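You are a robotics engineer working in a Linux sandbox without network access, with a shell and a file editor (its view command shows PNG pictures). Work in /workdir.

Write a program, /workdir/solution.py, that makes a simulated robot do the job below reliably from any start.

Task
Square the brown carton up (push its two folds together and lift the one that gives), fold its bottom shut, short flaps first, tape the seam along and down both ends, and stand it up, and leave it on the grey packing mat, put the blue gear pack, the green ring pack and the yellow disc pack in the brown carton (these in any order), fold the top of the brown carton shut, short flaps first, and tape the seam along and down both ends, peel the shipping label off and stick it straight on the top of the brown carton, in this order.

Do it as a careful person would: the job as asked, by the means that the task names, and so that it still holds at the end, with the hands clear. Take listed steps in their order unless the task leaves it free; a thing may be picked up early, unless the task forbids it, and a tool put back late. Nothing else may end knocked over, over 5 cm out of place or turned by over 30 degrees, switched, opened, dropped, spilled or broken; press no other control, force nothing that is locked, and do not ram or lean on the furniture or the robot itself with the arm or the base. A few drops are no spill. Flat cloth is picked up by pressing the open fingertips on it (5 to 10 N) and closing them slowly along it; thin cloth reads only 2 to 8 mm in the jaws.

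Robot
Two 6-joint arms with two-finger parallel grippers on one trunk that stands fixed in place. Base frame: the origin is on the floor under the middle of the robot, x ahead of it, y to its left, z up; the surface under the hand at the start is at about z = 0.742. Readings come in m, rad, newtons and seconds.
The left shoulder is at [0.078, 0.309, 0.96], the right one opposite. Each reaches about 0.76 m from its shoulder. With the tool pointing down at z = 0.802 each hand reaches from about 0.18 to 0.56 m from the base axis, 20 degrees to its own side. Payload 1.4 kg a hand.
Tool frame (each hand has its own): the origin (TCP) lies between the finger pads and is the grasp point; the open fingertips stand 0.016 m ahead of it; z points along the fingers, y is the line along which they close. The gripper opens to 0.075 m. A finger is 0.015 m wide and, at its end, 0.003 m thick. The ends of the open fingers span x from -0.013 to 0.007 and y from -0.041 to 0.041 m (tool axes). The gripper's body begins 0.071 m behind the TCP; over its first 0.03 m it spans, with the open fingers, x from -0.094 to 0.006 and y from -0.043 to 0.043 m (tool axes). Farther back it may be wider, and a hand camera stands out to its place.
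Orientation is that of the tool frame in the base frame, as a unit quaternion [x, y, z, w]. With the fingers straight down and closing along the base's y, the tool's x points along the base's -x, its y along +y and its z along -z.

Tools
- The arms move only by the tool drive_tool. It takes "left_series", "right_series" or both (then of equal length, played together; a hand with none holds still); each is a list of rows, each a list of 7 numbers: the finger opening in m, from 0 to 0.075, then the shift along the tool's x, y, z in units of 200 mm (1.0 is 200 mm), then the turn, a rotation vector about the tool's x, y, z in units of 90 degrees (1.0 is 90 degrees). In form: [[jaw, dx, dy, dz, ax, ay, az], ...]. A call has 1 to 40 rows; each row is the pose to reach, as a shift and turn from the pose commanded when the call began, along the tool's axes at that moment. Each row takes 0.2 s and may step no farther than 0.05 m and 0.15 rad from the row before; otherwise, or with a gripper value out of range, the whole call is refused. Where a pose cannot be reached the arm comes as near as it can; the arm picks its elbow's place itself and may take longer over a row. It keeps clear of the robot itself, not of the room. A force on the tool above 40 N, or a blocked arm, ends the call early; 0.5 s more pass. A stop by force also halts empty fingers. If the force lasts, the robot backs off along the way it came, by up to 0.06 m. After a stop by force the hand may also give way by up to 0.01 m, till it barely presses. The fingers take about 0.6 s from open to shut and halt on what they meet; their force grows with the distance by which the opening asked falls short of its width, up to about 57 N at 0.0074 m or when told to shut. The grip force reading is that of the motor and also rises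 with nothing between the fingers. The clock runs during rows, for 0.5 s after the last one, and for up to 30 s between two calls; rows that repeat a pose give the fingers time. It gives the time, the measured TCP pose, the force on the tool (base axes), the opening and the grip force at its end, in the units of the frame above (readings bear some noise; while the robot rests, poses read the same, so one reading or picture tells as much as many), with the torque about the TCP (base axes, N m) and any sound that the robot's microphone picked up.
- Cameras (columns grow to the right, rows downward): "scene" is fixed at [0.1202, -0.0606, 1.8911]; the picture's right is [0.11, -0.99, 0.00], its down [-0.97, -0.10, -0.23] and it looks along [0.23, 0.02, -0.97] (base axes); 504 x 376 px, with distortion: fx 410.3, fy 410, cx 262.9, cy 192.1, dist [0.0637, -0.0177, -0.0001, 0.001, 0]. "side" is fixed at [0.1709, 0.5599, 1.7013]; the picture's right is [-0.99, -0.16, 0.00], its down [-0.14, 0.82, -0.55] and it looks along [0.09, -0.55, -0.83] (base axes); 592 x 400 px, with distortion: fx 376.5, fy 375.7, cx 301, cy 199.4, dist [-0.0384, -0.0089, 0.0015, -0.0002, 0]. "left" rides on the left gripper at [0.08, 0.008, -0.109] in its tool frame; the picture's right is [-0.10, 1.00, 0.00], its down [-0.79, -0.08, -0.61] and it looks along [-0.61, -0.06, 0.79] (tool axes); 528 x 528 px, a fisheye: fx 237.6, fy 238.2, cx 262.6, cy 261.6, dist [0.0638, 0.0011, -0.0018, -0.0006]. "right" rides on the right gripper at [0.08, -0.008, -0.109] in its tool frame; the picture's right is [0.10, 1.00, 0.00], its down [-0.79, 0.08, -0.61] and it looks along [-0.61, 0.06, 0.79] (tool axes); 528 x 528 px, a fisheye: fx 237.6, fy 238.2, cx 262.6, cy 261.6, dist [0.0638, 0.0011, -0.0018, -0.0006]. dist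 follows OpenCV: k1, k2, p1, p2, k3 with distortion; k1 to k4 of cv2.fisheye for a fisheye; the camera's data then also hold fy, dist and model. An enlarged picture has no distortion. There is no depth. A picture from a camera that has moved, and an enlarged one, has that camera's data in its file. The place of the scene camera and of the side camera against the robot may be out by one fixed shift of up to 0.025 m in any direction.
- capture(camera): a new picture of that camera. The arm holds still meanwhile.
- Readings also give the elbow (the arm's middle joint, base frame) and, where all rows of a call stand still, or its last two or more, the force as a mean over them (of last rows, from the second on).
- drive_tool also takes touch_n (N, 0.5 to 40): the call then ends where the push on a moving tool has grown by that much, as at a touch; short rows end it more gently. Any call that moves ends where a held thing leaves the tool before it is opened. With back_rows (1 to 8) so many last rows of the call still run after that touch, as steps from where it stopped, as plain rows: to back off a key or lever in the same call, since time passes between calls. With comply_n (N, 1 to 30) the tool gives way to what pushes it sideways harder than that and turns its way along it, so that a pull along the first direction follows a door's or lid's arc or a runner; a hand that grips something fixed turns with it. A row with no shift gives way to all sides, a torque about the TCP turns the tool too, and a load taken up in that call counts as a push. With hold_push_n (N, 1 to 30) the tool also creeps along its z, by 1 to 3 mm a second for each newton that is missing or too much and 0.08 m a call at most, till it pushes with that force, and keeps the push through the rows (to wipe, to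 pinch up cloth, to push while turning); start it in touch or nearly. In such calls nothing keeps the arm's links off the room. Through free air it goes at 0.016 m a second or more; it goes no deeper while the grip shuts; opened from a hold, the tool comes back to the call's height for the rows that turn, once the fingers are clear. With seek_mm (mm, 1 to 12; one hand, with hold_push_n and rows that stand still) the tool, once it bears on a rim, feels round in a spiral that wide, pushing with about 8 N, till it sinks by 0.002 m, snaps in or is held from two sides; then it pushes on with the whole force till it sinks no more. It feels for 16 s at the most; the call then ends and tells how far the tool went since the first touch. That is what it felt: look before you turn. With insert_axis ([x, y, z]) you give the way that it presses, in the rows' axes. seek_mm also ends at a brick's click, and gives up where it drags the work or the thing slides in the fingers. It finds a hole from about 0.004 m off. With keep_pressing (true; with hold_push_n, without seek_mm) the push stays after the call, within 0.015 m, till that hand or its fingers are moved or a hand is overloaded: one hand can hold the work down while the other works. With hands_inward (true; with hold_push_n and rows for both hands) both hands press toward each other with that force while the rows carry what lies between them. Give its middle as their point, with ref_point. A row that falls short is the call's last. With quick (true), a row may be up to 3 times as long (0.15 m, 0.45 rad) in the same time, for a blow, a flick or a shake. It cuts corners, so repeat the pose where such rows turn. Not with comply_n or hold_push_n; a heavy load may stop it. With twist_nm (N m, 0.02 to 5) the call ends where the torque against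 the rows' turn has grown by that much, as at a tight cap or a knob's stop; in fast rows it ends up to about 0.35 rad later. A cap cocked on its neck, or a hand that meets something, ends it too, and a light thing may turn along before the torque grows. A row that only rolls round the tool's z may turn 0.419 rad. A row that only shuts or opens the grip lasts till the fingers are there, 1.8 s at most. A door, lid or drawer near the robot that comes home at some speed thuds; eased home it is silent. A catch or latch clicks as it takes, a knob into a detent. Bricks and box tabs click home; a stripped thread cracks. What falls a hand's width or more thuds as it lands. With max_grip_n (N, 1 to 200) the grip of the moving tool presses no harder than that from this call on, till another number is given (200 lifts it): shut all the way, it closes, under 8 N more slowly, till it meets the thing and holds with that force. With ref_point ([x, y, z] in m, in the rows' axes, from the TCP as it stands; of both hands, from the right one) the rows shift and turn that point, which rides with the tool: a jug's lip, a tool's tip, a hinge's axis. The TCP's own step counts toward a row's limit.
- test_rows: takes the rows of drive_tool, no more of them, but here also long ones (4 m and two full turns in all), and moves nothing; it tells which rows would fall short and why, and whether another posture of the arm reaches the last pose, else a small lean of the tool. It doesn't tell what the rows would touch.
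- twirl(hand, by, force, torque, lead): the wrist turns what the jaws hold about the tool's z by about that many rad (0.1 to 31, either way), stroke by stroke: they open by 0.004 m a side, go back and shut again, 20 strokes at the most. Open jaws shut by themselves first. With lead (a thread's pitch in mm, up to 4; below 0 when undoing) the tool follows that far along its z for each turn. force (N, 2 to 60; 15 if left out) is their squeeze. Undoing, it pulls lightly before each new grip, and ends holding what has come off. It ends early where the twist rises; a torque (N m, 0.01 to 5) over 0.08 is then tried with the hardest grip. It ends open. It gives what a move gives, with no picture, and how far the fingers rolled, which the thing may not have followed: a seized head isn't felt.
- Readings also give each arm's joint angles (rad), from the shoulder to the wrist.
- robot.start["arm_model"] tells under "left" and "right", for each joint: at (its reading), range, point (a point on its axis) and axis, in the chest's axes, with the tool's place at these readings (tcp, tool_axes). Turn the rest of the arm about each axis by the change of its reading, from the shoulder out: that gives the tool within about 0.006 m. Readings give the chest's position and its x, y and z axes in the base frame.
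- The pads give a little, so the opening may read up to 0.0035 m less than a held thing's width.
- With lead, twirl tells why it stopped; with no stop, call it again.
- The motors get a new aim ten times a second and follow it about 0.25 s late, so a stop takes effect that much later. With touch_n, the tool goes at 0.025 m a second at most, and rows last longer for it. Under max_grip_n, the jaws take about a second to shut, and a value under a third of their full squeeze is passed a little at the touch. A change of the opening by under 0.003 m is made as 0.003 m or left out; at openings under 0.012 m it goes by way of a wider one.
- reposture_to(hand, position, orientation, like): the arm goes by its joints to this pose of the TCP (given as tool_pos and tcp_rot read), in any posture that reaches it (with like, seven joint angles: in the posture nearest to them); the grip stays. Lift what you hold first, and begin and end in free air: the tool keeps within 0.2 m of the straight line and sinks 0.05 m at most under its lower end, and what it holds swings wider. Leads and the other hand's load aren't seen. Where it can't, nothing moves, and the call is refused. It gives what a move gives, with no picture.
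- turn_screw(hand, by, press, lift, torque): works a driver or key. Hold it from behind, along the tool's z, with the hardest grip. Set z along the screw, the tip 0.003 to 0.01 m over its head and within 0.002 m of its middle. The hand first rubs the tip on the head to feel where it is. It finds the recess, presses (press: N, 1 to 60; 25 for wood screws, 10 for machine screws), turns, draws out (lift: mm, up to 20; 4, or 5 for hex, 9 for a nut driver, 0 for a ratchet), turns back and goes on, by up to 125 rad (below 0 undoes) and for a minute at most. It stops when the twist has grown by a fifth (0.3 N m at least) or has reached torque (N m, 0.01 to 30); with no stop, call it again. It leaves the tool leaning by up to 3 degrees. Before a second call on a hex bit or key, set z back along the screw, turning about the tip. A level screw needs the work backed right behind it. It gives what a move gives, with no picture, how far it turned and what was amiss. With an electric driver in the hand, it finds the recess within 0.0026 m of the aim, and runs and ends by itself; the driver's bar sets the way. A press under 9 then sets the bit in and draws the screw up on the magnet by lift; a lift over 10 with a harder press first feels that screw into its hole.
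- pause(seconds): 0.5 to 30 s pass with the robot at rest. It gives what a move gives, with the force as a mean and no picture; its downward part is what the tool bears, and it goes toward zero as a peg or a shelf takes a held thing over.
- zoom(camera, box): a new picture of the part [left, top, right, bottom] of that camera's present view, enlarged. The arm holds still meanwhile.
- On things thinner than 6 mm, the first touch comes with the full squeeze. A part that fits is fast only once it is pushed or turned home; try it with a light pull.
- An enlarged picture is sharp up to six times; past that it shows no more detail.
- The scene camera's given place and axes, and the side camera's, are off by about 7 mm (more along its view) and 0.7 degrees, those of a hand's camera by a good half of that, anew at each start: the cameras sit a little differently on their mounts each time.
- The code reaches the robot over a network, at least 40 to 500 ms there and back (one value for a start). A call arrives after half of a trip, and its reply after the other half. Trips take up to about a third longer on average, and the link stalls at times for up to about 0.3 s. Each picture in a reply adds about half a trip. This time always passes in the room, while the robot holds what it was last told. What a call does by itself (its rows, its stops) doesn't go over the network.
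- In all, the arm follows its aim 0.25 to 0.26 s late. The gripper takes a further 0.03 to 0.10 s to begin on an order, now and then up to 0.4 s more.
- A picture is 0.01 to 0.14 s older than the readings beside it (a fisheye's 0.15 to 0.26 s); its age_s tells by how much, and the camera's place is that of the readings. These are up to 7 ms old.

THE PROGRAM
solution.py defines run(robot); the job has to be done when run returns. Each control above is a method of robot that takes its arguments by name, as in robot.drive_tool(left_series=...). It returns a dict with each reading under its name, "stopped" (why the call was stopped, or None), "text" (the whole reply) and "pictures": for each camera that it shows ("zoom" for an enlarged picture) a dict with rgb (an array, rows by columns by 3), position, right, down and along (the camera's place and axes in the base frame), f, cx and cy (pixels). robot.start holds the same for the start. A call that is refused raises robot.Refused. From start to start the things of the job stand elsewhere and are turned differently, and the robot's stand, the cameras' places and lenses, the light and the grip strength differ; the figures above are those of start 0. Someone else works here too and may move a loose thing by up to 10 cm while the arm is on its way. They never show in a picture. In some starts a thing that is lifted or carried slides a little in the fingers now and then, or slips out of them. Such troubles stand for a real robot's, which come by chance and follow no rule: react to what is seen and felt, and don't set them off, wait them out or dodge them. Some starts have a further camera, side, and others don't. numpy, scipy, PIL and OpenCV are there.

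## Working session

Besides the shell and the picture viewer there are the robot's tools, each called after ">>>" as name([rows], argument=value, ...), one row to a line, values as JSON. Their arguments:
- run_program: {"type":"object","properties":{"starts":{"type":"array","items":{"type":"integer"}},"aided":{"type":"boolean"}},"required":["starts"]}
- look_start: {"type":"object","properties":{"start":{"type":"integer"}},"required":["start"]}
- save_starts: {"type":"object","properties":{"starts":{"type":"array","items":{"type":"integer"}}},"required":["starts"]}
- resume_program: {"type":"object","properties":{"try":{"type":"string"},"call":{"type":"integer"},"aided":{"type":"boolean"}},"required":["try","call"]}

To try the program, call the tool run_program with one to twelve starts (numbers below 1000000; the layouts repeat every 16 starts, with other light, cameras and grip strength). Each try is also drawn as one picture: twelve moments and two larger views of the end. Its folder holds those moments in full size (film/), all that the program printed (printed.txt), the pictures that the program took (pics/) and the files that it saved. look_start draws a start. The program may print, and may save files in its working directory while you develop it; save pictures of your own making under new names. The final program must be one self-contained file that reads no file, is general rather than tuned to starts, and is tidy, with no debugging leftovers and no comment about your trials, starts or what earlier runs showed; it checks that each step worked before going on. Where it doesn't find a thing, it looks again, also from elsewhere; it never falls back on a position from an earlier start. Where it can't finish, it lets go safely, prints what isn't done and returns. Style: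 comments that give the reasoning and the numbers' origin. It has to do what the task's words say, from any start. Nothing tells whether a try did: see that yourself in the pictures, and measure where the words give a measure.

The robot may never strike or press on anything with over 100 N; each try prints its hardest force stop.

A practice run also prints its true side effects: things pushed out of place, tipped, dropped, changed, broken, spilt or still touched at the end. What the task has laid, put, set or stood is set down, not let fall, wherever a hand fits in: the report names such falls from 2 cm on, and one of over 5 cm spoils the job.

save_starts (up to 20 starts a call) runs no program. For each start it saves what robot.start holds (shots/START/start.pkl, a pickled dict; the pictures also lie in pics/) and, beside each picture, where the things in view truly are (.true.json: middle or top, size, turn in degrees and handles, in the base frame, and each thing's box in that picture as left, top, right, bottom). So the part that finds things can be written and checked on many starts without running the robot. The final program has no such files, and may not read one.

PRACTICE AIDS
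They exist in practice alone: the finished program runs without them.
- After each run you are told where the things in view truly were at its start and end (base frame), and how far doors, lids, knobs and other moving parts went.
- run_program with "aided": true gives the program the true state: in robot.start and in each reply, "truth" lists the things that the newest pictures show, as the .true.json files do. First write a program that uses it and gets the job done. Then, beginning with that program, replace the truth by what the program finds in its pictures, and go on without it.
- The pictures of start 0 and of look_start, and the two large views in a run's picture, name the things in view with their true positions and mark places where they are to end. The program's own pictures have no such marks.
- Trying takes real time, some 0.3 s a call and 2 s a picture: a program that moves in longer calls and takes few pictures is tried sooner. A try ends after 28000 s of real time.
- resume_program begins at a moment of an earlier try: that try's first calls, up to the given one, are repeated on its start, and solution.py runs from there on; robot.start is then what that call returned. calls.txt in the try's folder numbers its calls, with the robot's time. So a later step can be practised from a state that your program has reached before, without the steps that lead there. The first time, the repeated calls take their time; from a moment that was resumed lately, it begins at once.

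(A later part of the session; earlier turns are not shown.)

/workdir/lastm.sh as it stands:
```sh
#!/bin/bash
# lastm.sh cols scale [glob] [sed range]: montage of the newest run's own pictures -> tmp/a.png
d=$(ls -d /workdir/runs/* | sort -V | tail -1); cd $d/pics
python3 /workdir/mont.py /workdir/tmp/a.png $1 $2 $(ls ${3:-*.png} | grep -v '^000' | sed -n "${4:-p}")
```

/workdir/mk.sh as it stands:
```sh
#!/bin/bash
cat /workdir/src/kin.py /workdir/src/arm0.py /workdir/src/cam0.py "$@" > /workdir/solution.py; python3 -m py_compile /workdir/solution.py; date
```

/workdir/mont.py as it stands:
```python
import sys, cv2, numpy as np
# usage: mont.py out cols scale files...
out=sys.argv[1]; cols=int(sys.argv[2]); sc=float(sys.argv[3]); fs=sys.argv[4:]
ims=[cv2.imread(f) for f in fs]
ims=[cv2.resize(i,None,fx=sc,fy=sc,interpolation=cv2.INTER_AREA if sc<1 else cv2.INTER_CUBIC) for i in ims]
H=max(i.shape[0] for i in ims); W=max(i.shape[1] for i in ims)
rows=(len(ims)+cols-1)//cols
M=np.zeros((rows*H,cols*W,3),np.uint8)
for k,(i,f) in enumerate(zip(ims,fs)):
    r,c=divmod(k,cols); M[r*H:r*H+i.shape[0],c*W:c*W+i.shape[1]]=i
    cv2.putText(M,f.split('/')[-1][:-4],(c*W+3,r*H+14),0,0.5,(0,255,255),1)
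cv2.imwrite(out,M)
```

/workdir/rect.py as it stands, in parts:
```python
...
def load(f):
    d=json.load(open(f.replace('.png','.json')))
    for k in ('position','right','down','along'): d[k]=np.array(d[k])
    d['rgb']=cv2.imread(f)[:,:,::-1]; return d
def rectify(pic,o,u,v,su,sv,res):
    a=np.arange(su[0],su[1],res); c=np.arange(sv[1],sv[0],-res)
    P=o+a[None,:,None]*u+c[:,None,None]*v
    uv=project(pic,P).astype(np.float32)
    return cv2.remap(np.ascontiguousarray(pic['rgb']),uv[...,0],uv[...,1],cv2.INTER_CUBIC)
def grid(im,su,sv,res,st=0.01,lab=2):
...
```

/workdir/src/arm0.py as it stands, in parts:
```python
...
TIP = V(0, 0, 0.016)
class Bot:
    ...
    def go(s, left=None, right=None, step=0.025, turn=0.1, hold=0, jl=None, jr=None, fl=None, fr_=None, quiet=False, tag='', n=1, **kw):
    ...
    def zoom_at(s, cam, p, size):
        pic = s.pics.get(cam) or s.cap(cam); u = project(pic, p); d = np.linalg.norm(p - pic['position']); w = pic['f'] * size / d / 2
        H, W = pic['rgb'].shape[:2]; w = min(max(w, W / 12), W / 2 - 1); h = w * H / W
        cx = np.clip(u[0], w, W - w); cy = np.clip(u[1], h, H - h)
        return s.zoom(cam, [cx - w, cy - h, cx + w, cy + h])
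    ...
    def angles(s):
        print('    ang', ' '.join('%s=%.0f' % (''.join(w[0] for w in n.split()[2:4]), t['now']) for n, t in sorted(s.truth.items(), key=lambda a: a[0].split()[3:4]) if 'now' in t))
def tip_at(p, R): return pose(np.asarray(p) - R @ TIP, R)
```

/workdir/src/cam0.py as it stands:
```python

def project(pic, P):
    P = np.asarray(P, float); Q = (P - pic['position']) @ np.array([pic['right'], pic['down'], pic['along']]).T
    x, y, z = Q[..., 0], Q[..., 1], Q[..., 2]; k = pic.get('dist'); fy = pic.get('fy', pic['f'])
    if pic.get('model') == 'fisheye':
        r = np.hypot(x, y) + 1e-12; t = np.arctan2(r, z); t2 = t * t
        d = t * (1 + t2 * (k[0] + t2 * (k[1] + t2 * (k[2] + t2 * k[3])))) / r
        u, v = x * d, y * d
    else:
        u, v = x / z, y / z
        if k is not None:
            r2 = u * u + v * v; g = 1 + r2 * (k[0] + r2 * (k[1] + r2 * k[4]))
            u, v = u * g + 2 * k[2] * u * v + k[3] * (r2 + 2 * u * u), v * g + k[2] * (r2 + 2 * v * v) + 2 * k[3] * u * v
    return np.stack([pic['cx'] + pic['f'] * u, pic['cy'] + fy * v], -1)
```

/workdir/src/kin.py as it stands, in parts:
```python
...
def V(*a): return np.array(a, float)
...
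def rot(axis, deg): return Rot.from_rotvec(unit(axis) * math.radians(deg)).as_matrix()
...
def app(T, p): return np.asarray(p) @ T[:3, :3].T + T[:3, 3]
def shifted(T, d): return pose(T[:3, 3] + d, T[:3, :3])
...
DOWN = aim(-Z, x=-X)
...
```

View /workdir/tmp/a.png

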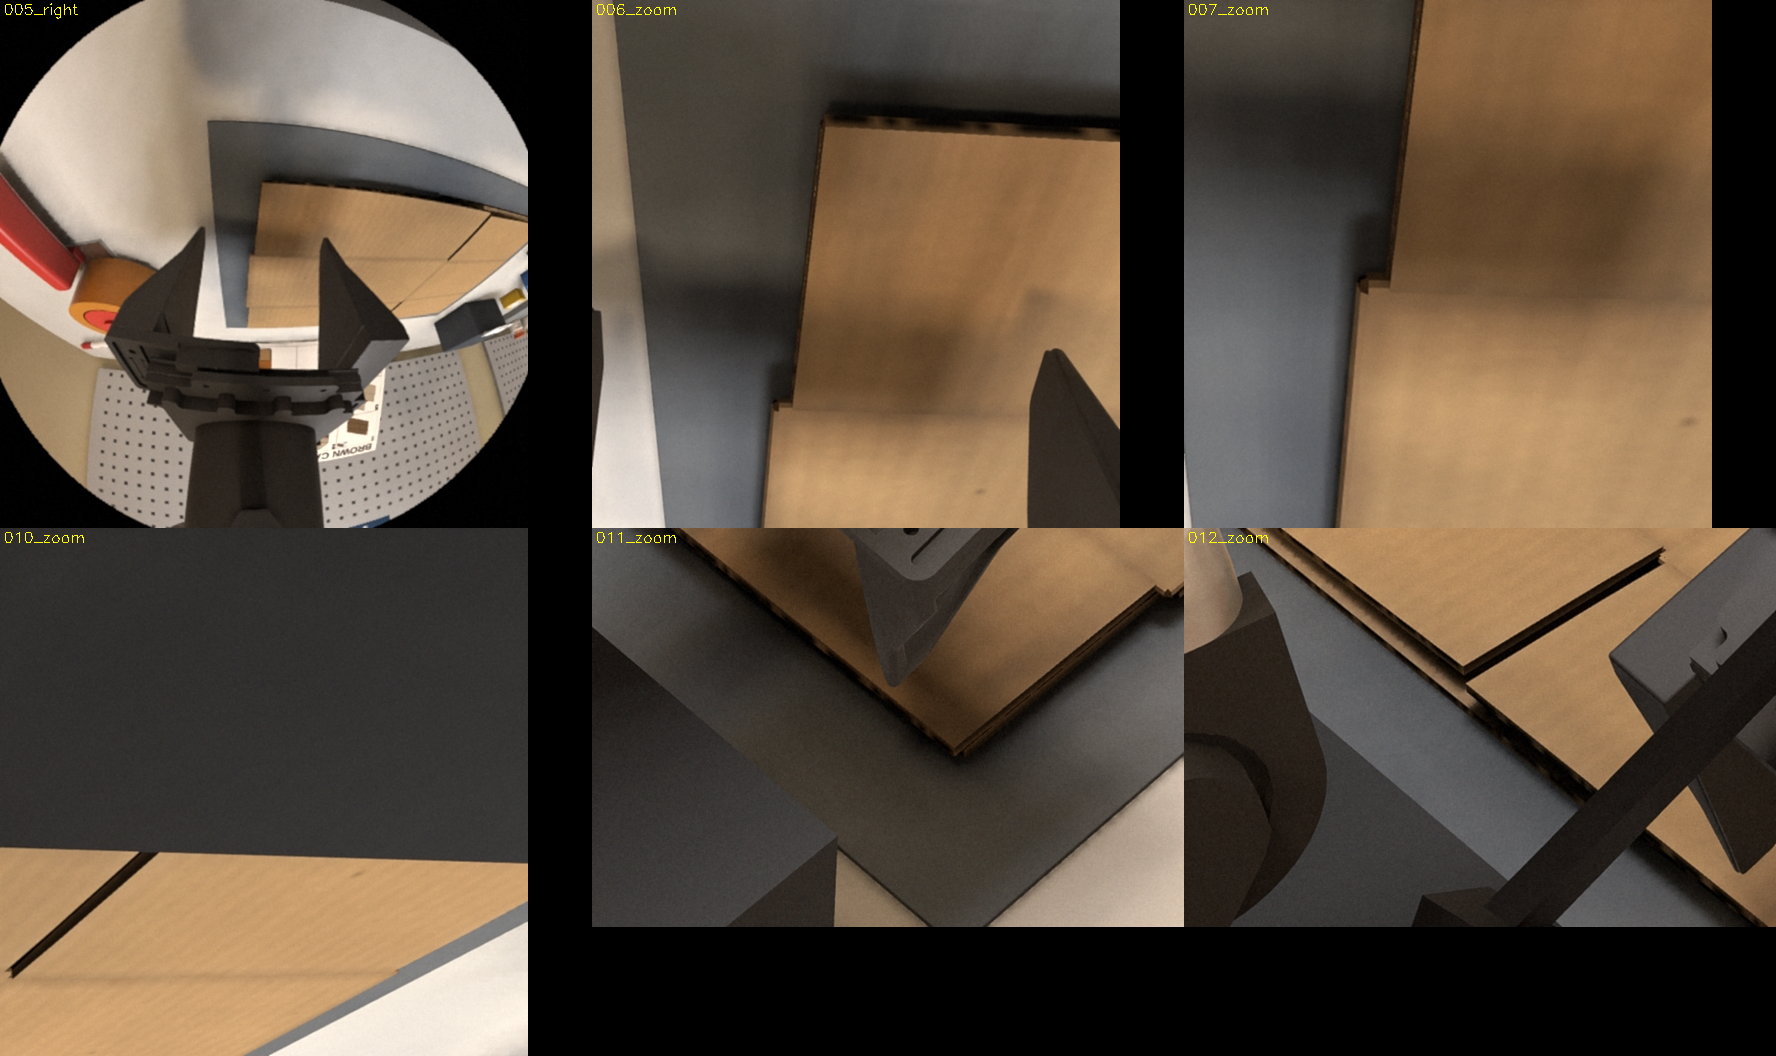

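```bash
cd /workdir; python3 - <<'E'
exec(open('/workdir/rect.py').read())
out=[]
for s,z,cam in [(12,0.893,'scene'),(12,0.74,'scene')]:
    p=load(f'/workdir/shots/{s}/pics/000_{cam}.png')
    su=(-0.5,0.9); sv=(-0.15,0.95); res=0.0018
    im=rectify(p,V(0,0,z),-Y,X,su,sv,res); out.append(grid(im,su,sv,res,0.05,2))
cv2.imwrite('/workdir/tmp/a.png',np.hstack(out)[:,:,::-1])
import json,glob
seen=set()
for f in sorted(glob.glob('/workdir/shots/*/pics/*.true.json')):
    T={t['name']:t for t in json.load(open(f))['things']}
    for n in T:
        if n not in seen or n in('leaflet',):
            seen.add(n)
            if 'carton' not in n and 'pack' not in n: print(f.split('/')[3],T[n],T.get('grey packing mat',{}).get('top'))
import pickle
for e in pickle.load(open('/workdir/runs/011_start8/state.pkl','rb'))[-1:]: print(e['truth'].get('leaflet'))
E
```

```text
0 {'name': 'shipping label', 'centre': [0.505, 0.128, 0.815], 'size': [0.072, 0.046, 0.0], 'yaw': -121.0, 'tilt': 0, 'foot_top_z': [0.815, 0.816], 'box': [95, 312, 118, 333]} [0.385, -0.25, 0.742]
0 {'name': 'red tape gun', 'centre': [0.369, -0.591, 0.769], 'size': [0.307, 0.125, 0.058], 'yaw': 10.0, 'tilt': 0, 'foot_top_z': [0.74, 0.798], 'handles': [[0.28, -0.624, 0.769]], 'box': [-28, 280, -16, 318]} [0.385, -0.25, 0.742]
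1 {'name': 'label feeder', 'centre': [0.591, 0.01, 0.777], 'size': [0.12, 0.118, 0.075], 'yaw': -90.0, 'tilt': 0, 'foot_top_z': [0.74, 0.815], 'box': [76, 298, 139, 356]} [0.435, -0.3, 0.742]
None
```

View /workdir/tmp/a.png

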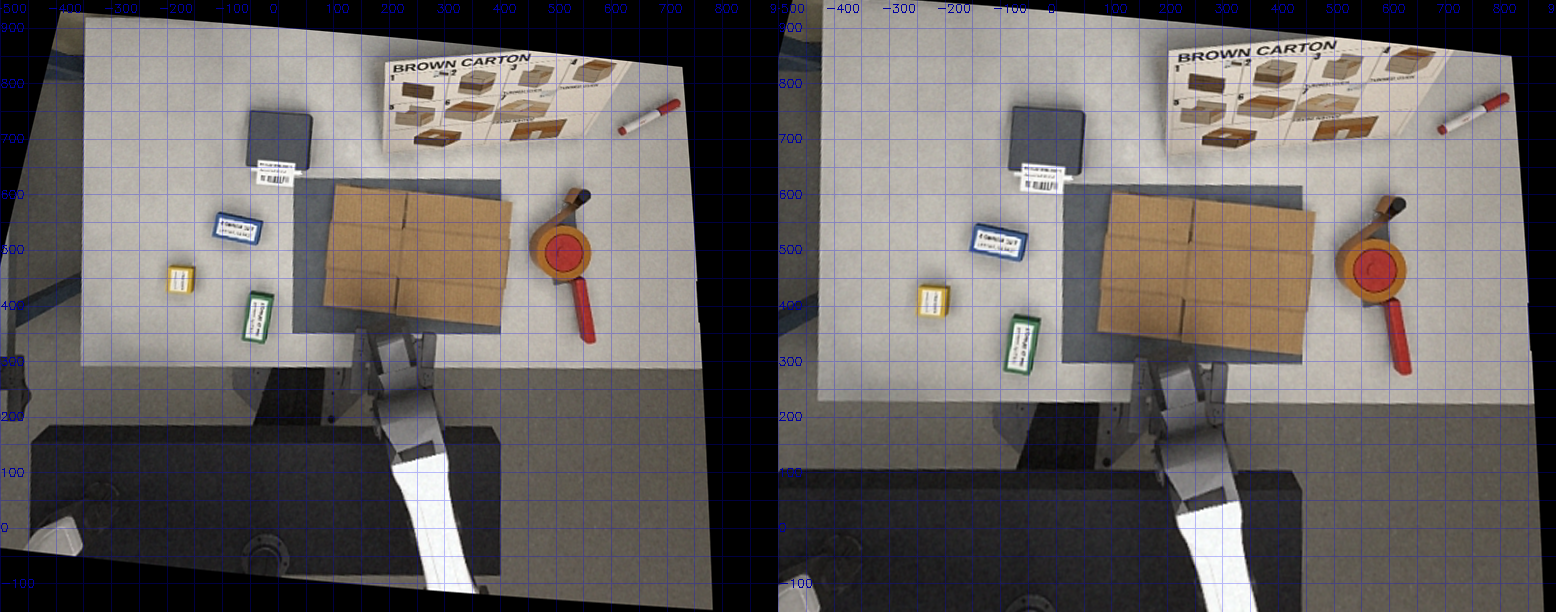

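```bash
cd /workdir
cat > exp/e7.py <<'E'

def touch(b,h,p,R,down=0.02):
    b.go(**{h:tip_at(p,R)}, quiet=True)
    b.go(**{h:tip_at(p-Z*down,R)}, step=0.004, hold=1)
    return app(b.T[h],TIP)
def run(robot):
    b = Bot(robot)
    RL = rot(Z,-45)@rot(Y,-35)@DOWN
    RR = rot(Y,-25)@rot(Z,-90)@DOWN
    b.go(left=tip_at(V(0.435,-0.1,0.9),RL), right=tip_at(V(0.33,-0.37,0.9),RR), jl=0, jr=0.05)
    touch(b,'left',V(0.435,-0.12,0.765),RL,0.025)
    low=RR@V(0,0.025,0); low=low*np.sign(-low[2])
    p=V(0.30,-0.37,0.755)-low
    t=touch(b,'right',p,RR,0.02); z=t[2]+0.004
    b.go(right=tip_at(V(p[0],p[1],z),RR))
    b.go(right=tip_at(V(p[0]+0.025,p[1],z),RR),step=0.004)
    b.zoom_at('side', V(0.33,-0.33,0.78), 0.3); b.angles()
    for a in (15,30,45,60):
        b.go(right=tip_at(V(p[0]+0.025+0.075*(1-math.cos(math.radians(a))),p[1],z+0.075*math.sin(math.radians(a))),RR),step=0.005)
        b.zoom_at('side', V(0.33,-0.33,0.78), 0.3); b.angles()
    b.go(right=shifted(b.des['right'],V(-0.03,0,0.03)))
    b.zoom_at('side', V(0.33,-0.33,0.78), 0.3); b.angles()
E
./mk.sh exp/e7.py
```

```text
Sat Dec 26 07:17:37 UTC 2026
```

>>> run_program(starts=[11], aided=true)

```text
start 11: the program ran to its end; ended at 26 s after 20 calls; force stops 0; side effects: pk carton left is still touched; picture: runs/015_start11/film.png
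truly, at the start (base frame, m): grey packing mat top [0.435, -0.25, 0.742], turned -90.0 degrees; blue gear pack middle [0.463, 0.026, 0.754], turned 147.0 degrees; brown carton inside top [0.39, -0.175, 0.82], turned -90.0 degrees; green ring pack middle [0.295, 0.127, 0.755], turned 146.0 degrees; yellow disc pack middle [0.442, 0.16, 0.754], turned -160.0 degrees; shipping label middle [0.531, 0.06, 0.815], turned -90.0 degrees; brown carton front bottom flap middle [0.346, -0.175, 0.744], turned to 0.0 degrees (shut 90.0, open 0.0); brown carton left bottom flap middle [0.35, -0.14, 0.75], turned to 0.0 degrees (shut 90.0, open 0.0); brown carton left wall middle [0.435, -0.14, 0.75], turned to 2.0 degrees (shut 90.0, open 0.0); brown carton back bottom flap middle [0.346, -0.325, 0.753], turned to 0.0 degrees (shut 90.0, open 0.0); brown carton back wall middle [0.435, -0.325, 0.753], turned to 178.0 degrees (shut 90.0, open 0.0); brown carton right bottom flap middle [0.35, -0.36, 0.746], turned to -0.0 degrees (shut 90.0, open 0.0); brown carton left top flap middle [0.52, -0.14, 0.75], turned to 0.0 degrees (shut 90.0, open 0.0); brown carton front top flap middle [0.524, -0.175, 0.744], turned to 0.0 degrees (shut 90.0, open 0.0); brown carton right wall middle [0.435, -0.36, 0.746], turned to 2.0 degrees (shut 90.0, open 0.0); brown carton back top flap middle [0.524, -0.325, 0.753], turned to 0.0 degrees (shut 90.0, open 0.0)
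truly, at the end (base frame, m): brown carton middle [0.44, -0.178, 0.744], turned -88.0 degrees; grey packing mat top [0.435, -0.25, 0.742], turned -90.0 degrees; blue gear pack middle [0.463, 0.026, 0.754], turned 147.0 degrees; brown carton inside top [0.396, -0.179, 0.82], turned -88.0 degrees; green ring pack middle [0.295, 0.127, 0.755], turned 146.0 degrees; yellow disc pack middle [0.442, 0.16, 0.754], turned -160.0 degrees; shipping label middle [0.531, 0.06, 0.815], turned -90.0 degrees; brown carton left wall middle [0.439, -0.143, 0.75], turned to 2.0 degrees (shut 90.0, open 0.0); brown carton left bottom flap middle [0.354, -0.146, 0.75], turned to 0.0 degrees (shut 90.0, open 0.0); brown carton left top flap middle [0.524, -0.139, 0.75], turned to 0.0 degrees (shut 90.0, open 0.0); brown carton front bottom flap middle [0.351, -0.181, 0.744], turned to 0.0 degrees (shut 90.0, open 0.0); brown carton front top flap middle [0.529, -0.174, 0.744], turned to 0.0 degrees (shut 90.0, open 0.0); brown carton back bottom flap middle [0.357, -0.331, 0.754], turned to -1.3 degrees (shut 90.0, open 0.0); brown carton right bottom flap middle [0.362, -0.366, 0.746], turned to -0.1 degrees (shut 90.0, open 0.0); brown carton back wall middle [0.446, -0.327, 0.753], turned to 178.0 degrees (shut 90.0, open 0.0); brown carton right wall middle [0.447, -0.363, 0.746], turned to 2.0 degrees (shut 90.0, open 0.0)
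truly, parts that move: brown carton front bottom flap turns from 90 (shut) to 0 (open) degrees: 0 at the start, 0 to 0 on the way, 0 at the end; brown carton left bottom flap turns from 90 (shut) to 0 (open) degrees: 0 at the start, 0 to 0 on the way, 0 at the end; brown carton left wall turns from 90 (shut) to 0 (open) degrees: 2 at the start, 2 to 2 on the way, 2 at the end; brown carton back bottom flap turns from 90 (shut) to 0 (open) degrees: 0 at the start, -1.3 to 0.5 on the way, -1.3 at the end; brown carton back wall turns from 90 (shut) to 0 (open) degrees: 178 at the start, 178 to 178 on the way, 178 at the end; brown carton right bottom flap turns from 90 (shut) to 0 (open) degrees: -0 at the start, -0.1 to -0 on the way, -0.1 at the end; brown carton left top flap turns from 90 (shut) to 0 (open) degrees: 0 at the start, 0 to 0 on the way, 0 at the end; brown carton front top flap turns from 90 (shut) to 0 (open) degrees: 0 at the start, 0 to 0.1 on the way, 0 at the end
t5.9  l [0.427 -0.091 0.913] e [-2 3 -1] [0 0 1] push [0 -0 -0] F [-3 3 -1] g0.0
t5.9  r [0.323 -0.370 0.914] e [-1 0 -0] [-0 0 1] push [-0 -0 1] F [2 -2 1] g50.0
t10.1  l [0.431 -0.116 0.773] e [3 -3 20] [-1 -1 0] push [3 -3 -7] F [-1 3 8] g0.0
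t13.9  r [0.313 -0.368 0.765] e [-2 2 5] [1 0 0] push [8 2 -14] F [-6 -2 17] g49.9
t14.8  r [0.317 -0.369 0.770] e [1 1 1] [1 -0 0] push [4 1 -8] F [-0 0 -3] g50.0
t17.0  r [0.330 -0.369 0.765] e [-11 1 -4] [1 2 -1] push [4 1 -5] F [-7 -0 6] g50.2
    ang fb=0 lb=0 bb=0 rb=-0 lt=0 ft=0 bt=0 rt=-0 lw=2 bw=178 rw=2
t18.7  r [0.342 -0.373 0.786] e [-2 -3 -2] [-1 1 -1] push [-0 1 1] F [-1 -0 -2] g50.0
    ang fb=0 lb=0 bb=-1 rb=-0 lt=0 ft=0 bt=0 rt=-0 lw=2 bw=178 rw=2
t20.5  r [0.350 -0.374 0.805] e [-1 -4 -2] [-1 0 -1] push [1 1 -0] F [-0 -1 -3] g50.0
    ang fb=0 lb=0 bb=-1 rb=-0 lt=0 ft=0 bt=0 rt=-0 lw=2 bw=178 rw=2
t22.2  r [0.361 -0.371 0.820] e [-1 -1 -2] [-0 1 -1] push [-0 0 1] F [-0 -0 -2] g50.0
    ang fb=0 lb=0 bb=-1 rb=-0 lt=0 ft=0 bt=0 rt=-0 lw=2 bw=178 rw=2
t23.9  r [0.377 -0.370 0.833] e [-1 -0 -1] [0 0 -0] push [0 0 -1] F [-3 0 -0] g50.0
    ang fb=0 lb=0 bb=-1 rb=-0 lt=0 ft=0 bt=0 rt=-0 lw=2 bw=178 rw=2
t25.2  r [0.351 -0.372 0.865] e [3 -3 1] [-1 -1 0] push [-1 0 0] F [3 -0 -0] g50.0
    ang fb=0 lb=0 bb=-1 rb=-0 lt=0 ft=0 bt=0 rt=-0 lw=2 bw=178 rw=2
```

```bash
cd /workdir && ls . exp src runs | head -100 && cat src/kin.py
```

```text
.:
__pycache__
exp
lastm.sh
mk.sh
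mont.py
pics
rect.py
runs
shots
solution.py
src
start0
tmp

exp:
e1.py
e2.py
e3.py
e4.py
e5.py
e6.py
e7.py

runs:
002_start1
003_start0
004_start10
005_start10
006_start8
007_start8
008_start8
009_start23
009_start7
010_start8
011_start8
012_start8
013_start8
014_start8
015_start11

src:
arm0.py
cam0.py
kin.py
import math
import numpy as np
import cv2
from scipy.spatial.transform import Rotation as Rot
np.set_printoptions(precision=4, suppress=True, linewidth=200)

X, Y, Z = np.eye(3)
def V(*a): return np.array(a, float)
def unit(v):
    v = np.asarray(v, float); return v / np.linalg.norm(v)
def rot(axis, deg): return Rot.from_rotvec(unit(axis) * math.radians(deg)).as_matrix()
def logR(R): return Rot.from_matrix(R).as_rotvec()
def expR(v): return Rot.from_rotvec(v).as_matrix()
def pose(p, R=np.eye(3)):
    T = np.eye(4); T[:3, :3] = R; T[:3, 3] = p; return T
def inv(T): return pose(-T[:3, :3].T @ T[:3, 3], T[:3, :3].T)
def app(T, p): return np.asarray(p) @ T[:3, :3].T + T[:3, 3]
def shifted(T, d): return pose(T[:3, 3] + d, T[:3, :3])
def aim(z, x=None, y=None):
    z = unit(z)
    if x is not None:
        x = unit(x - z * (z @ x)); y = np.cross(z, x)
    else:
        y = unit(y - z * (z @ y)); x = np.cross(y, z)
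    return np.column_stack([x, y, z])
def mix(A, B, s):
    return pose(A[:3, 3] * (1 - s) + B[:3, 3] * s, A[:3, :3] @ expR(s * logR(A[:3, :3].T @ B[:3, :3])))
DOWN = aim(-Z, x=-X)
BASE = {'left': V(0.06, 0.3, 0.96), 'right': V(0.06, -0.3, 0.96)}
SGN = {'left': -1, 'right': 1}
LO = V(-2.583, -1.536, 0.035, -1.536, 0.035, -2.059)
HI = V(3.019, 2.059, 3.054, 1.536, 3.107, 2.059)
def Ry(a):
    c, s = math.cos(a), math.sin(a); return np.array([[c, 0, s], [0, 1, 0], [-s, 0, c]])
def Rz(a):
    c, s = math.cos(a), math.sin(a); return np.array([[c, -s, 0], [s, c, 0], [0, 0, 1]])
def Rx(a):
    c, s = math.cos(a), math.sin(a); return np.array([[1, 0, 0], [0, c, -s], [0, s, c]])
def fk(side, q, links=False):
    s = SGN[side]; h = math.pi / 2
    R = Rz(s * q[0]); p1 = BASE[side] + R @ V(0.02, 0, 0)
    R = R @ Ry(q[1]); p2 = p1 + R @ V(0, 0, 0.264)
    R = R @ Ry(q[2] - h); p3 = p2 + R @ V(0.245, 0, 0.06)
    R = R @ Ry(q[3] - h); p4 = p3 + R @ V(0, 0, -0.074)
    R = R @ Rx(-s * (q[4] - h)) @ Rz(-s * q[5])
    T = pose(p4 + R @ V(-0.044, 0, -0.1663), R @ DOWN)
    return (T, [p1, p2, p3, p4]) if links else T
def ik(side, T):
    """Elbow-up solution; returns (q, margin) with margin in rad to the nearest limit (negative: out of reach)."""
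    s = SGN[side]; h = math.pi / 2
    R = T[:3, :3] @ DOWN.T
    w = T[:3, 3] - R @ V(-0.044, 0, -0.1663) - BASE[side]
    yaw = math.atan2(w[1], w[0])
    M = Rz(-yaw) @ R
    b = math.asin(np.clip(-M[1, 2], -1, 1)); a = math.atan2(M[0, 2], M[2, 2]); c = math.atan2(M[1, 0], M[1, 1])
    r = math.hypot(w[0], w[1]) - 0.02 + 0.074 * math.sin(a); z = w[2] + 0.074 * math.cos(a)
    l1, l2 = 0.264, math.hypot(0.245, 0.06); d = math.hypot(r, z)
    ce = (d * d - l1 * l1 - l2 * l2) / (2 * l1 * l2)
    e = math.acos(np.clip(ce, -1, 1))
    q1 = math.atan2(r, z) - math.atan2(l2 * math.sin(e), l1 + l2 * math.cos(e))
    q2 = e + math.atan2(0.06, 0.245)
    q = V(s * yaw, q1, q2, a - q1 - q2 + math.pi, h - s * b, -s * c)
    m = min((q - LO).min(), (HI - q).min(), (l1 + l2 - d) * 10)
    return q, m
```

```bash
cd /workdir && cat src/arm0.py src/cam0.py mk.sh lastm.sh && cat exp/e7.py
```

```text
SIDES = ('left', 'right')
KP = V(80, 80, 80, 10, 10, 10)
BAND = V(0.006, 0.019, 0.017, 0.024, 0.019, 0.018)
def jac(side, q):
    T, (p1, p2, p3, p4) = fk(side, q, True); s = SGN[side]
    y = Rz(s * q[0]) @ Y
    ax = [s * Z, y, y, y, -s * Rz(s * q[0]) @ Ry(q[1] + q[2] + q[3] - math.pi) @ X, s * T[:3, 2]]
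    ps = [BASE[side], p1, p2, p3, p4, p4]
    return np.array([np.r_[np.cross(a, T[:3, 3] - p), a] for a, p in zip(ax, ps)]).T
TIP = V(0, 0, 0.016)
class Bot:
    def __init__(s, robot):
        s.robot = robot; s.truth = {}
        s.take(robot.start)
        s.log = []; s.pics = dict(robot.start.get('pictures') or {})
        s.S = None
        if robot.start.get('time', 1) > 0:
            import glob, pickle
            best = (9, None, None)
            for f in sorted(glob.glob('/workdir/runs/*/state.pkl'), reverse=True)[:40]:
                for e in pickle.load(open(f, 'rb')):
                    d = 0.01 * abs(e['time'] - robot.start['time']) + sum(abs(e['T'][h] - s.T[h]).max() for h in SIDES)
                    if d < best[0] and 'S' in e: best = (d, e, f)
            print('resumed', robot.start['time'], best[0], best[2], best[1]['time'])
            e = best[1]; s.S = e['S']; s.truth = {**e['truth'], **s.truth}
        else:
            s.S = dict(des=dict(s.T), cmd=dict(s.T), jaw={h: 0.075 for h in SIDES}, fr={h: np.zeros(6) for h in SIDES}, push={h: np.zeros(3) for h in SIDES},
                       at={h: TIP for h in SIDES}, mass={h: (0, TIP) for h in SIDES}, mem={})
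        s.__dict__.update(s.S)
        if robot.start['time'] == 0:
            for h in SIDES:
                T = s.T[h]
                s.take(robot.reposture_to(hand=h, position=T[:3, 3].tolist(), orientation=Rot.from_matrix(T[:3, :3]).as_quat().tolist()))
            s.save()
    def save(s):
        import pickle, copy
        s.log.append(copy.deepcopy(dict(time=s.r['time'], T=s.T, S=s.S, F=s.F, M=s.M, q=s.q, truth=s.truth, stopped=s.r['stopped'], text=s.r['text'])))
        pickle.dump(s.log, open('state.pkl', 'wb'))
    def take(s, r):
        if 'left_tool_pos' in r:
            s.r = r
            s.T = {h: pose(r[h + '_tool_pos'], Rot.from_quat(r[h + '_tcp_rot']).as_matrix()) for h in SIDES}
            s.F = {h: np.array(r[h + '_ft_force']) for h in SIDES}
            s.M = {h: np.array(r[h + '_ft_torque']) for h in SIDES}
            s.q = {h: np.delete(r[h + '_joint angles'], 2) for h in SIDES}
            s.gap = {h: r[h + '_finger_gap'] for h in SIDES}
        for t in r.get('truth') or []:
            s.truth[t['name']] = t
        return r
    def command(s, h, T, F, last):
        q, m = ik(h, T)
        q = np.clip(q, LO + 0.01, HI - 0.01); q[2] = max(q[2], 0.3)
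        s.fr[h] = np.clip(s.fr[h] + (q - last) / 0.002, -1, 1)
        mass, cog = s.mass[h]; W = Z * 9.81 * mass
        w = np.r_[F + W, np.cross(T[:3, :3] @ s.at[h], F) + np.cross(T[:3, :3] @ cog, W)]
        qc = np.clip(q + BAND * s.fr[h] + jac(h, q).T @ w / KP, LO + 0.005, HI - 0.005); qc[2] = max(qc[2], 0.27)
        return q, fk(h, qc), m
    def go(s, left=None, right=None, step=0.025, turn=0.1, hold=0, jl=None, jr=None, fl=None, fr_=None, quiet=False, tag='', n=1, **kw):
        way = {h: (w if isinstance(w, list) else [w]) for h, w in (('left', left), ('right', right)) if w is not None}
        m = max([len(w) for w in way.values()] or [1]); force = {}
        for h, j, f in (('left', jl, fl), ('right', jr, fr_)):
            if j is not None: s.jaw[h] = j
            if (j is not None or f is not None) and h not in way: way[h] = [s.des[h]] * m
            force[h] = [s.push[h]] * m if f is None else f if isinstance(f, list) else [s.push[h] + (f - s.push[h]) * (i + 1) / m for i in range(m)]
        seq = {h: [] for h in way}; last = {h: ik(h, s.des[h])[0] for h in way}; worst = {h: 9 for h in way}
        for i in range(m):
            k = n
            for h in way:
                A, B = s.des[h], way[h][i]
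                k = max(k, math.ceil(np.linalg.norm(B[:3, 3] - A[:3, 3]) / step - 1e-6), math.ceil(np.linalg.norm(logR(A[:3, :3].T @ B[:3, :3])) / turn - 1e-6))
            for h in way:
                for j in range(k):
                    u = (j + 1) / k
                    last[h], C, mg = s.command(h, mix(s.des[h], way[h][i], u), s.push[h] * (1 - u) + force[h][i] * u, last[h]); seq[h].append(C); worst[h] = min(worst[h], mg)
                s.des[h] = way[h][i]; s.push[h] = np.array(force[h][i], float)
        for h in way:
            if worst[h] < 0: print('  !! reach', h, round(worst[h], 3), ik(h, s.des[h])[0])
        rows = {h: [] for h in way}; cur = dict(s.cmd)
        for i in range(len(next(iter(seq.values())))):
            k = max(max(math.ceil(np.linalg.norm(seq[h][i][:3, 3] - cur[h][:3, 3]) / 0.048), math.ceil(np.linalg.norm(logR(cur[h][:3, :3].T @ seq[h][i][:3, :3])) / 0.145), 1) for h in way)
            for h in way:
                rows[h] += [mix(cur[h], seq[h][i], (j + 1) / k) for j in range(k)]; cur[h] = seq[h][i]
        for h in way: rows[h] += [cur[h]] * hold
        N = len(next(iter(rows.values())))
        for a in range(0, N, 40):
            args = {}
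            for h in way:
                Ci = inv(s.cmd[h]); D = [Ci @ T for T in rows[h][a:a + 40]]
                args[h + '_series'] = [[float(s.jaw[h])] + (d[:3, 3] / 0.2).tolist() + (logR(d[:3, :3]) / (math.pi / 2)).tolist() for d in D]
            r = s.take(s.robot.drive_tool(**args, **kw))
            for h in way: s.cmd[h] = rows[h][a:a + 40][-1]
            extra = [l[:170] for l in r['text'].split('\n') if not l.startswith(('time', 'left_', 'right_', 'chest', 'left joints', 'right joints'))]
            if extra: print('   >>', extra)
            if r['stopped'] or 'out of reach' in r['text']:
                for h in way: s.cmd[h] = s.des[h] = s.T[h].copy(); s.push[h] = np.zeros(3)
                s.save(); break
            s.save()
        if not quiet:
            for h in way: s.tell(h, tag)
        return r
    def felt(s, h):
        """force that the tool exerts at s.at, by the joints' lag beyond their friction"""
        q = s.q[h]; J = jac(h, q); T = s.T[h]; mass, cog = s.mass[h]; W = Z * 9.81 * mass
        tau = KP * (ik(h, s.cmd[h])[0] - q - BAND * s.fr[h]) - J.T @ np.r_[W, np.cross(T[:3, :3] @ cog, W)]
        Jp = J[:3] + np.cross(J[3:].T, T[:3, :3] @ s.at[h]).T; w = 1 / (KP * BAND)
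        return np.linalg.lstsq(Jp.T * w[:, None], tau * w, rcond=None)[0]
    def tell(s, h, tag=''):
        f = lambda v, k=1: '[' + ' '.join('%.*f' % (k, x) for x in v) + ']'
        print('t%.1f' % s.r['time'], tag, h[0], f(s.T[h][:3, 3], 3), 'e', f((s.T[h][:3, 3] - s.des[h][:3, 3]) * 1000, 0), f(np.degrees(logR(s.T[h][:3, :3] @ s.des[h][:3, :3].T)), 0), 'push', f(s.felt(h), 0), 'F', f(s.F[h], 0), 'g%.1f' % (s.gap[h] * 1000))
    def cap(s, cam):
        s.pics[cam] = s.take(s.robot.capture(camera=cam))['pictures'][cam]
        return s.pics[cam]
    def zoom(s, cam, box):
        return s.take(s.robot.zoom(camera=cam, box=[int(b) for b in box]))['pictures']['zoom']
    def zoom_at(s, cam, p, size):
        pic = s.pics.get(cam) or s.cap(cam); u = project(pic, p); d = np.linalg.norm(p - pic['position']); w = pic['f'] * size / d / 2
        H, W = pic['rgb'].shape[:2]; w = min(max(w, W / 12), W / 2 - 1); h = w * H / W
        cx = np.clip(u[0], w, W - w); cy = np.clip(u[1], h, H - h)
        return s.zoom(cam, [cx - w, cy - h, cx + w, cy + h])
    def show(s, *keys):
        for n, t in s.truth.items():
            if any(k in n for k in keys):
                print('   ', n, {k: v for k, v in t.items() if k not in ('name', 'box', 'moves', 'shut_open', 'size')})
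    def angles(s):
        print('    ang', ' '.join('%s=%.0f' % (''.join(w[0] for w in n.split()[2:4]), t['now']) for n, t in sorted(s.truth.items(), key=lambda a: a[0].split()[3:4]) if 'now' in t))
def tip_at(p, R): return pose(np.asarray(p) - R @ TIP, R)

def project(pic, P):
    P = np.asarray(P, float); Q = (P - pic['position']) @ np.array([pic['right'], pic['down'], pic['along']]).T
    x, y, z = Q[..., 0], Q[..., 1], Q[..., 2]; k = pic.get('dist'); fy = pic.get('fy', pic['f'])
    if pic.get('model') == 'fisheye':
        r = np.hypot(x, y) + 1e-12; t = np.arctan2(r, z); t2 = t * t
        d = t * (1 + t2 * (k[0] + t2 * (k[1] + t2 * (k[2] + t2 * k[3])))) / r
        u, v = x * d, y * d
    else:
        u, v = x / z, y / z
        if k is not None:
            r2 = u * u + v * v; g = 1 + r2 * (k[0] + r2 * (k[1] + r2 * k[4]))
            u, v = u * g + 2 * k[2] * u * v + k[3] * (r2 + 2 * u * u), v * g + k[2] * (r2 + 2 * v * v) + 2 * k[3] * u * v
    return np.stack([pic['cx'] + pic['f'] * u, pic['cy'] + fy * v], -1)

#!/bin/bash
cat /workdir/src/kin.py /workdir/src/arm0.py /workdir/src/cam0.py "$@" > /workdir/solution.py; python3 -m py_compile /workdir/solution.py; date
#!/bin/bash
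# lastm.sh cols scale [glob] [sed range]: montage of the newest run's own pictures -> tmp/a.png
d=$(ls -d /workdir/runs/* | sort -V | tail -1); cd $d/pics
python3 /workdir/mont.py /workdir/tmp/a.png $1 $2 $(ls ${3:-*.png} | grep -v '^000' | sed -n "${4:-p}")

def touch(b,h,p,R,down=0.02):
    b.go(**{h:tip_at(p,R)}, quiet=True)
    b.go(**{h:tip_at(p-Z*down,R)}, step=0.004, hold=1)
    return app(b.T[h],TIP)
def run(robot):
    b = Bot(robot)
    RL = rot(Z,-45)@rot(Y,-35)@DOWN
    RR = rot(Y,-25)@rot(Z,-90)@DOWN
    b.go(left=tip_at(V(0.435,-0.1,0.9),RL), right=tip_at(V(0.33,-0.37,0.9),RR), jl=0, jr=0.05)
    touch(b,'left',V(0.435,-0.12,0.765),RL,0.025)
    low=RR@V(0,0.025,0); low=low*np.sign(-low[2])
    p=V(0.30,-0.37,0.755)-low
    t=touch(b,'right',p,RR,0.02); z=t[2]+0.004
    b.go(right=tip_at(V(p[0],p[1],z),RR))
    b.go(right=tip_at(V(p[0]+0.025,p[1],z),RR),step=0.004)
    b.zoom_at('side', V(0.33,-0.33,0.78), 0.3); b.angles()
    for a in (15,30,45,60):
        b.go(right=tip_at(V(p[0]+0.025+0.075*(1-math.cos(math.radians(a))),p[1],z+0.075*math.sin(math.radians(a))),RR),step=0.005)
        b.zoom_at('side', V(0.33,-0.33,0.78), 0.3); b.angles()
    b.go(right=shifted(b.des['right'],V(-0.03,0,0.03)))
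    b.zoom_at('side', V(0.33,-0.33,0.78), 0.3); b.angles()
```

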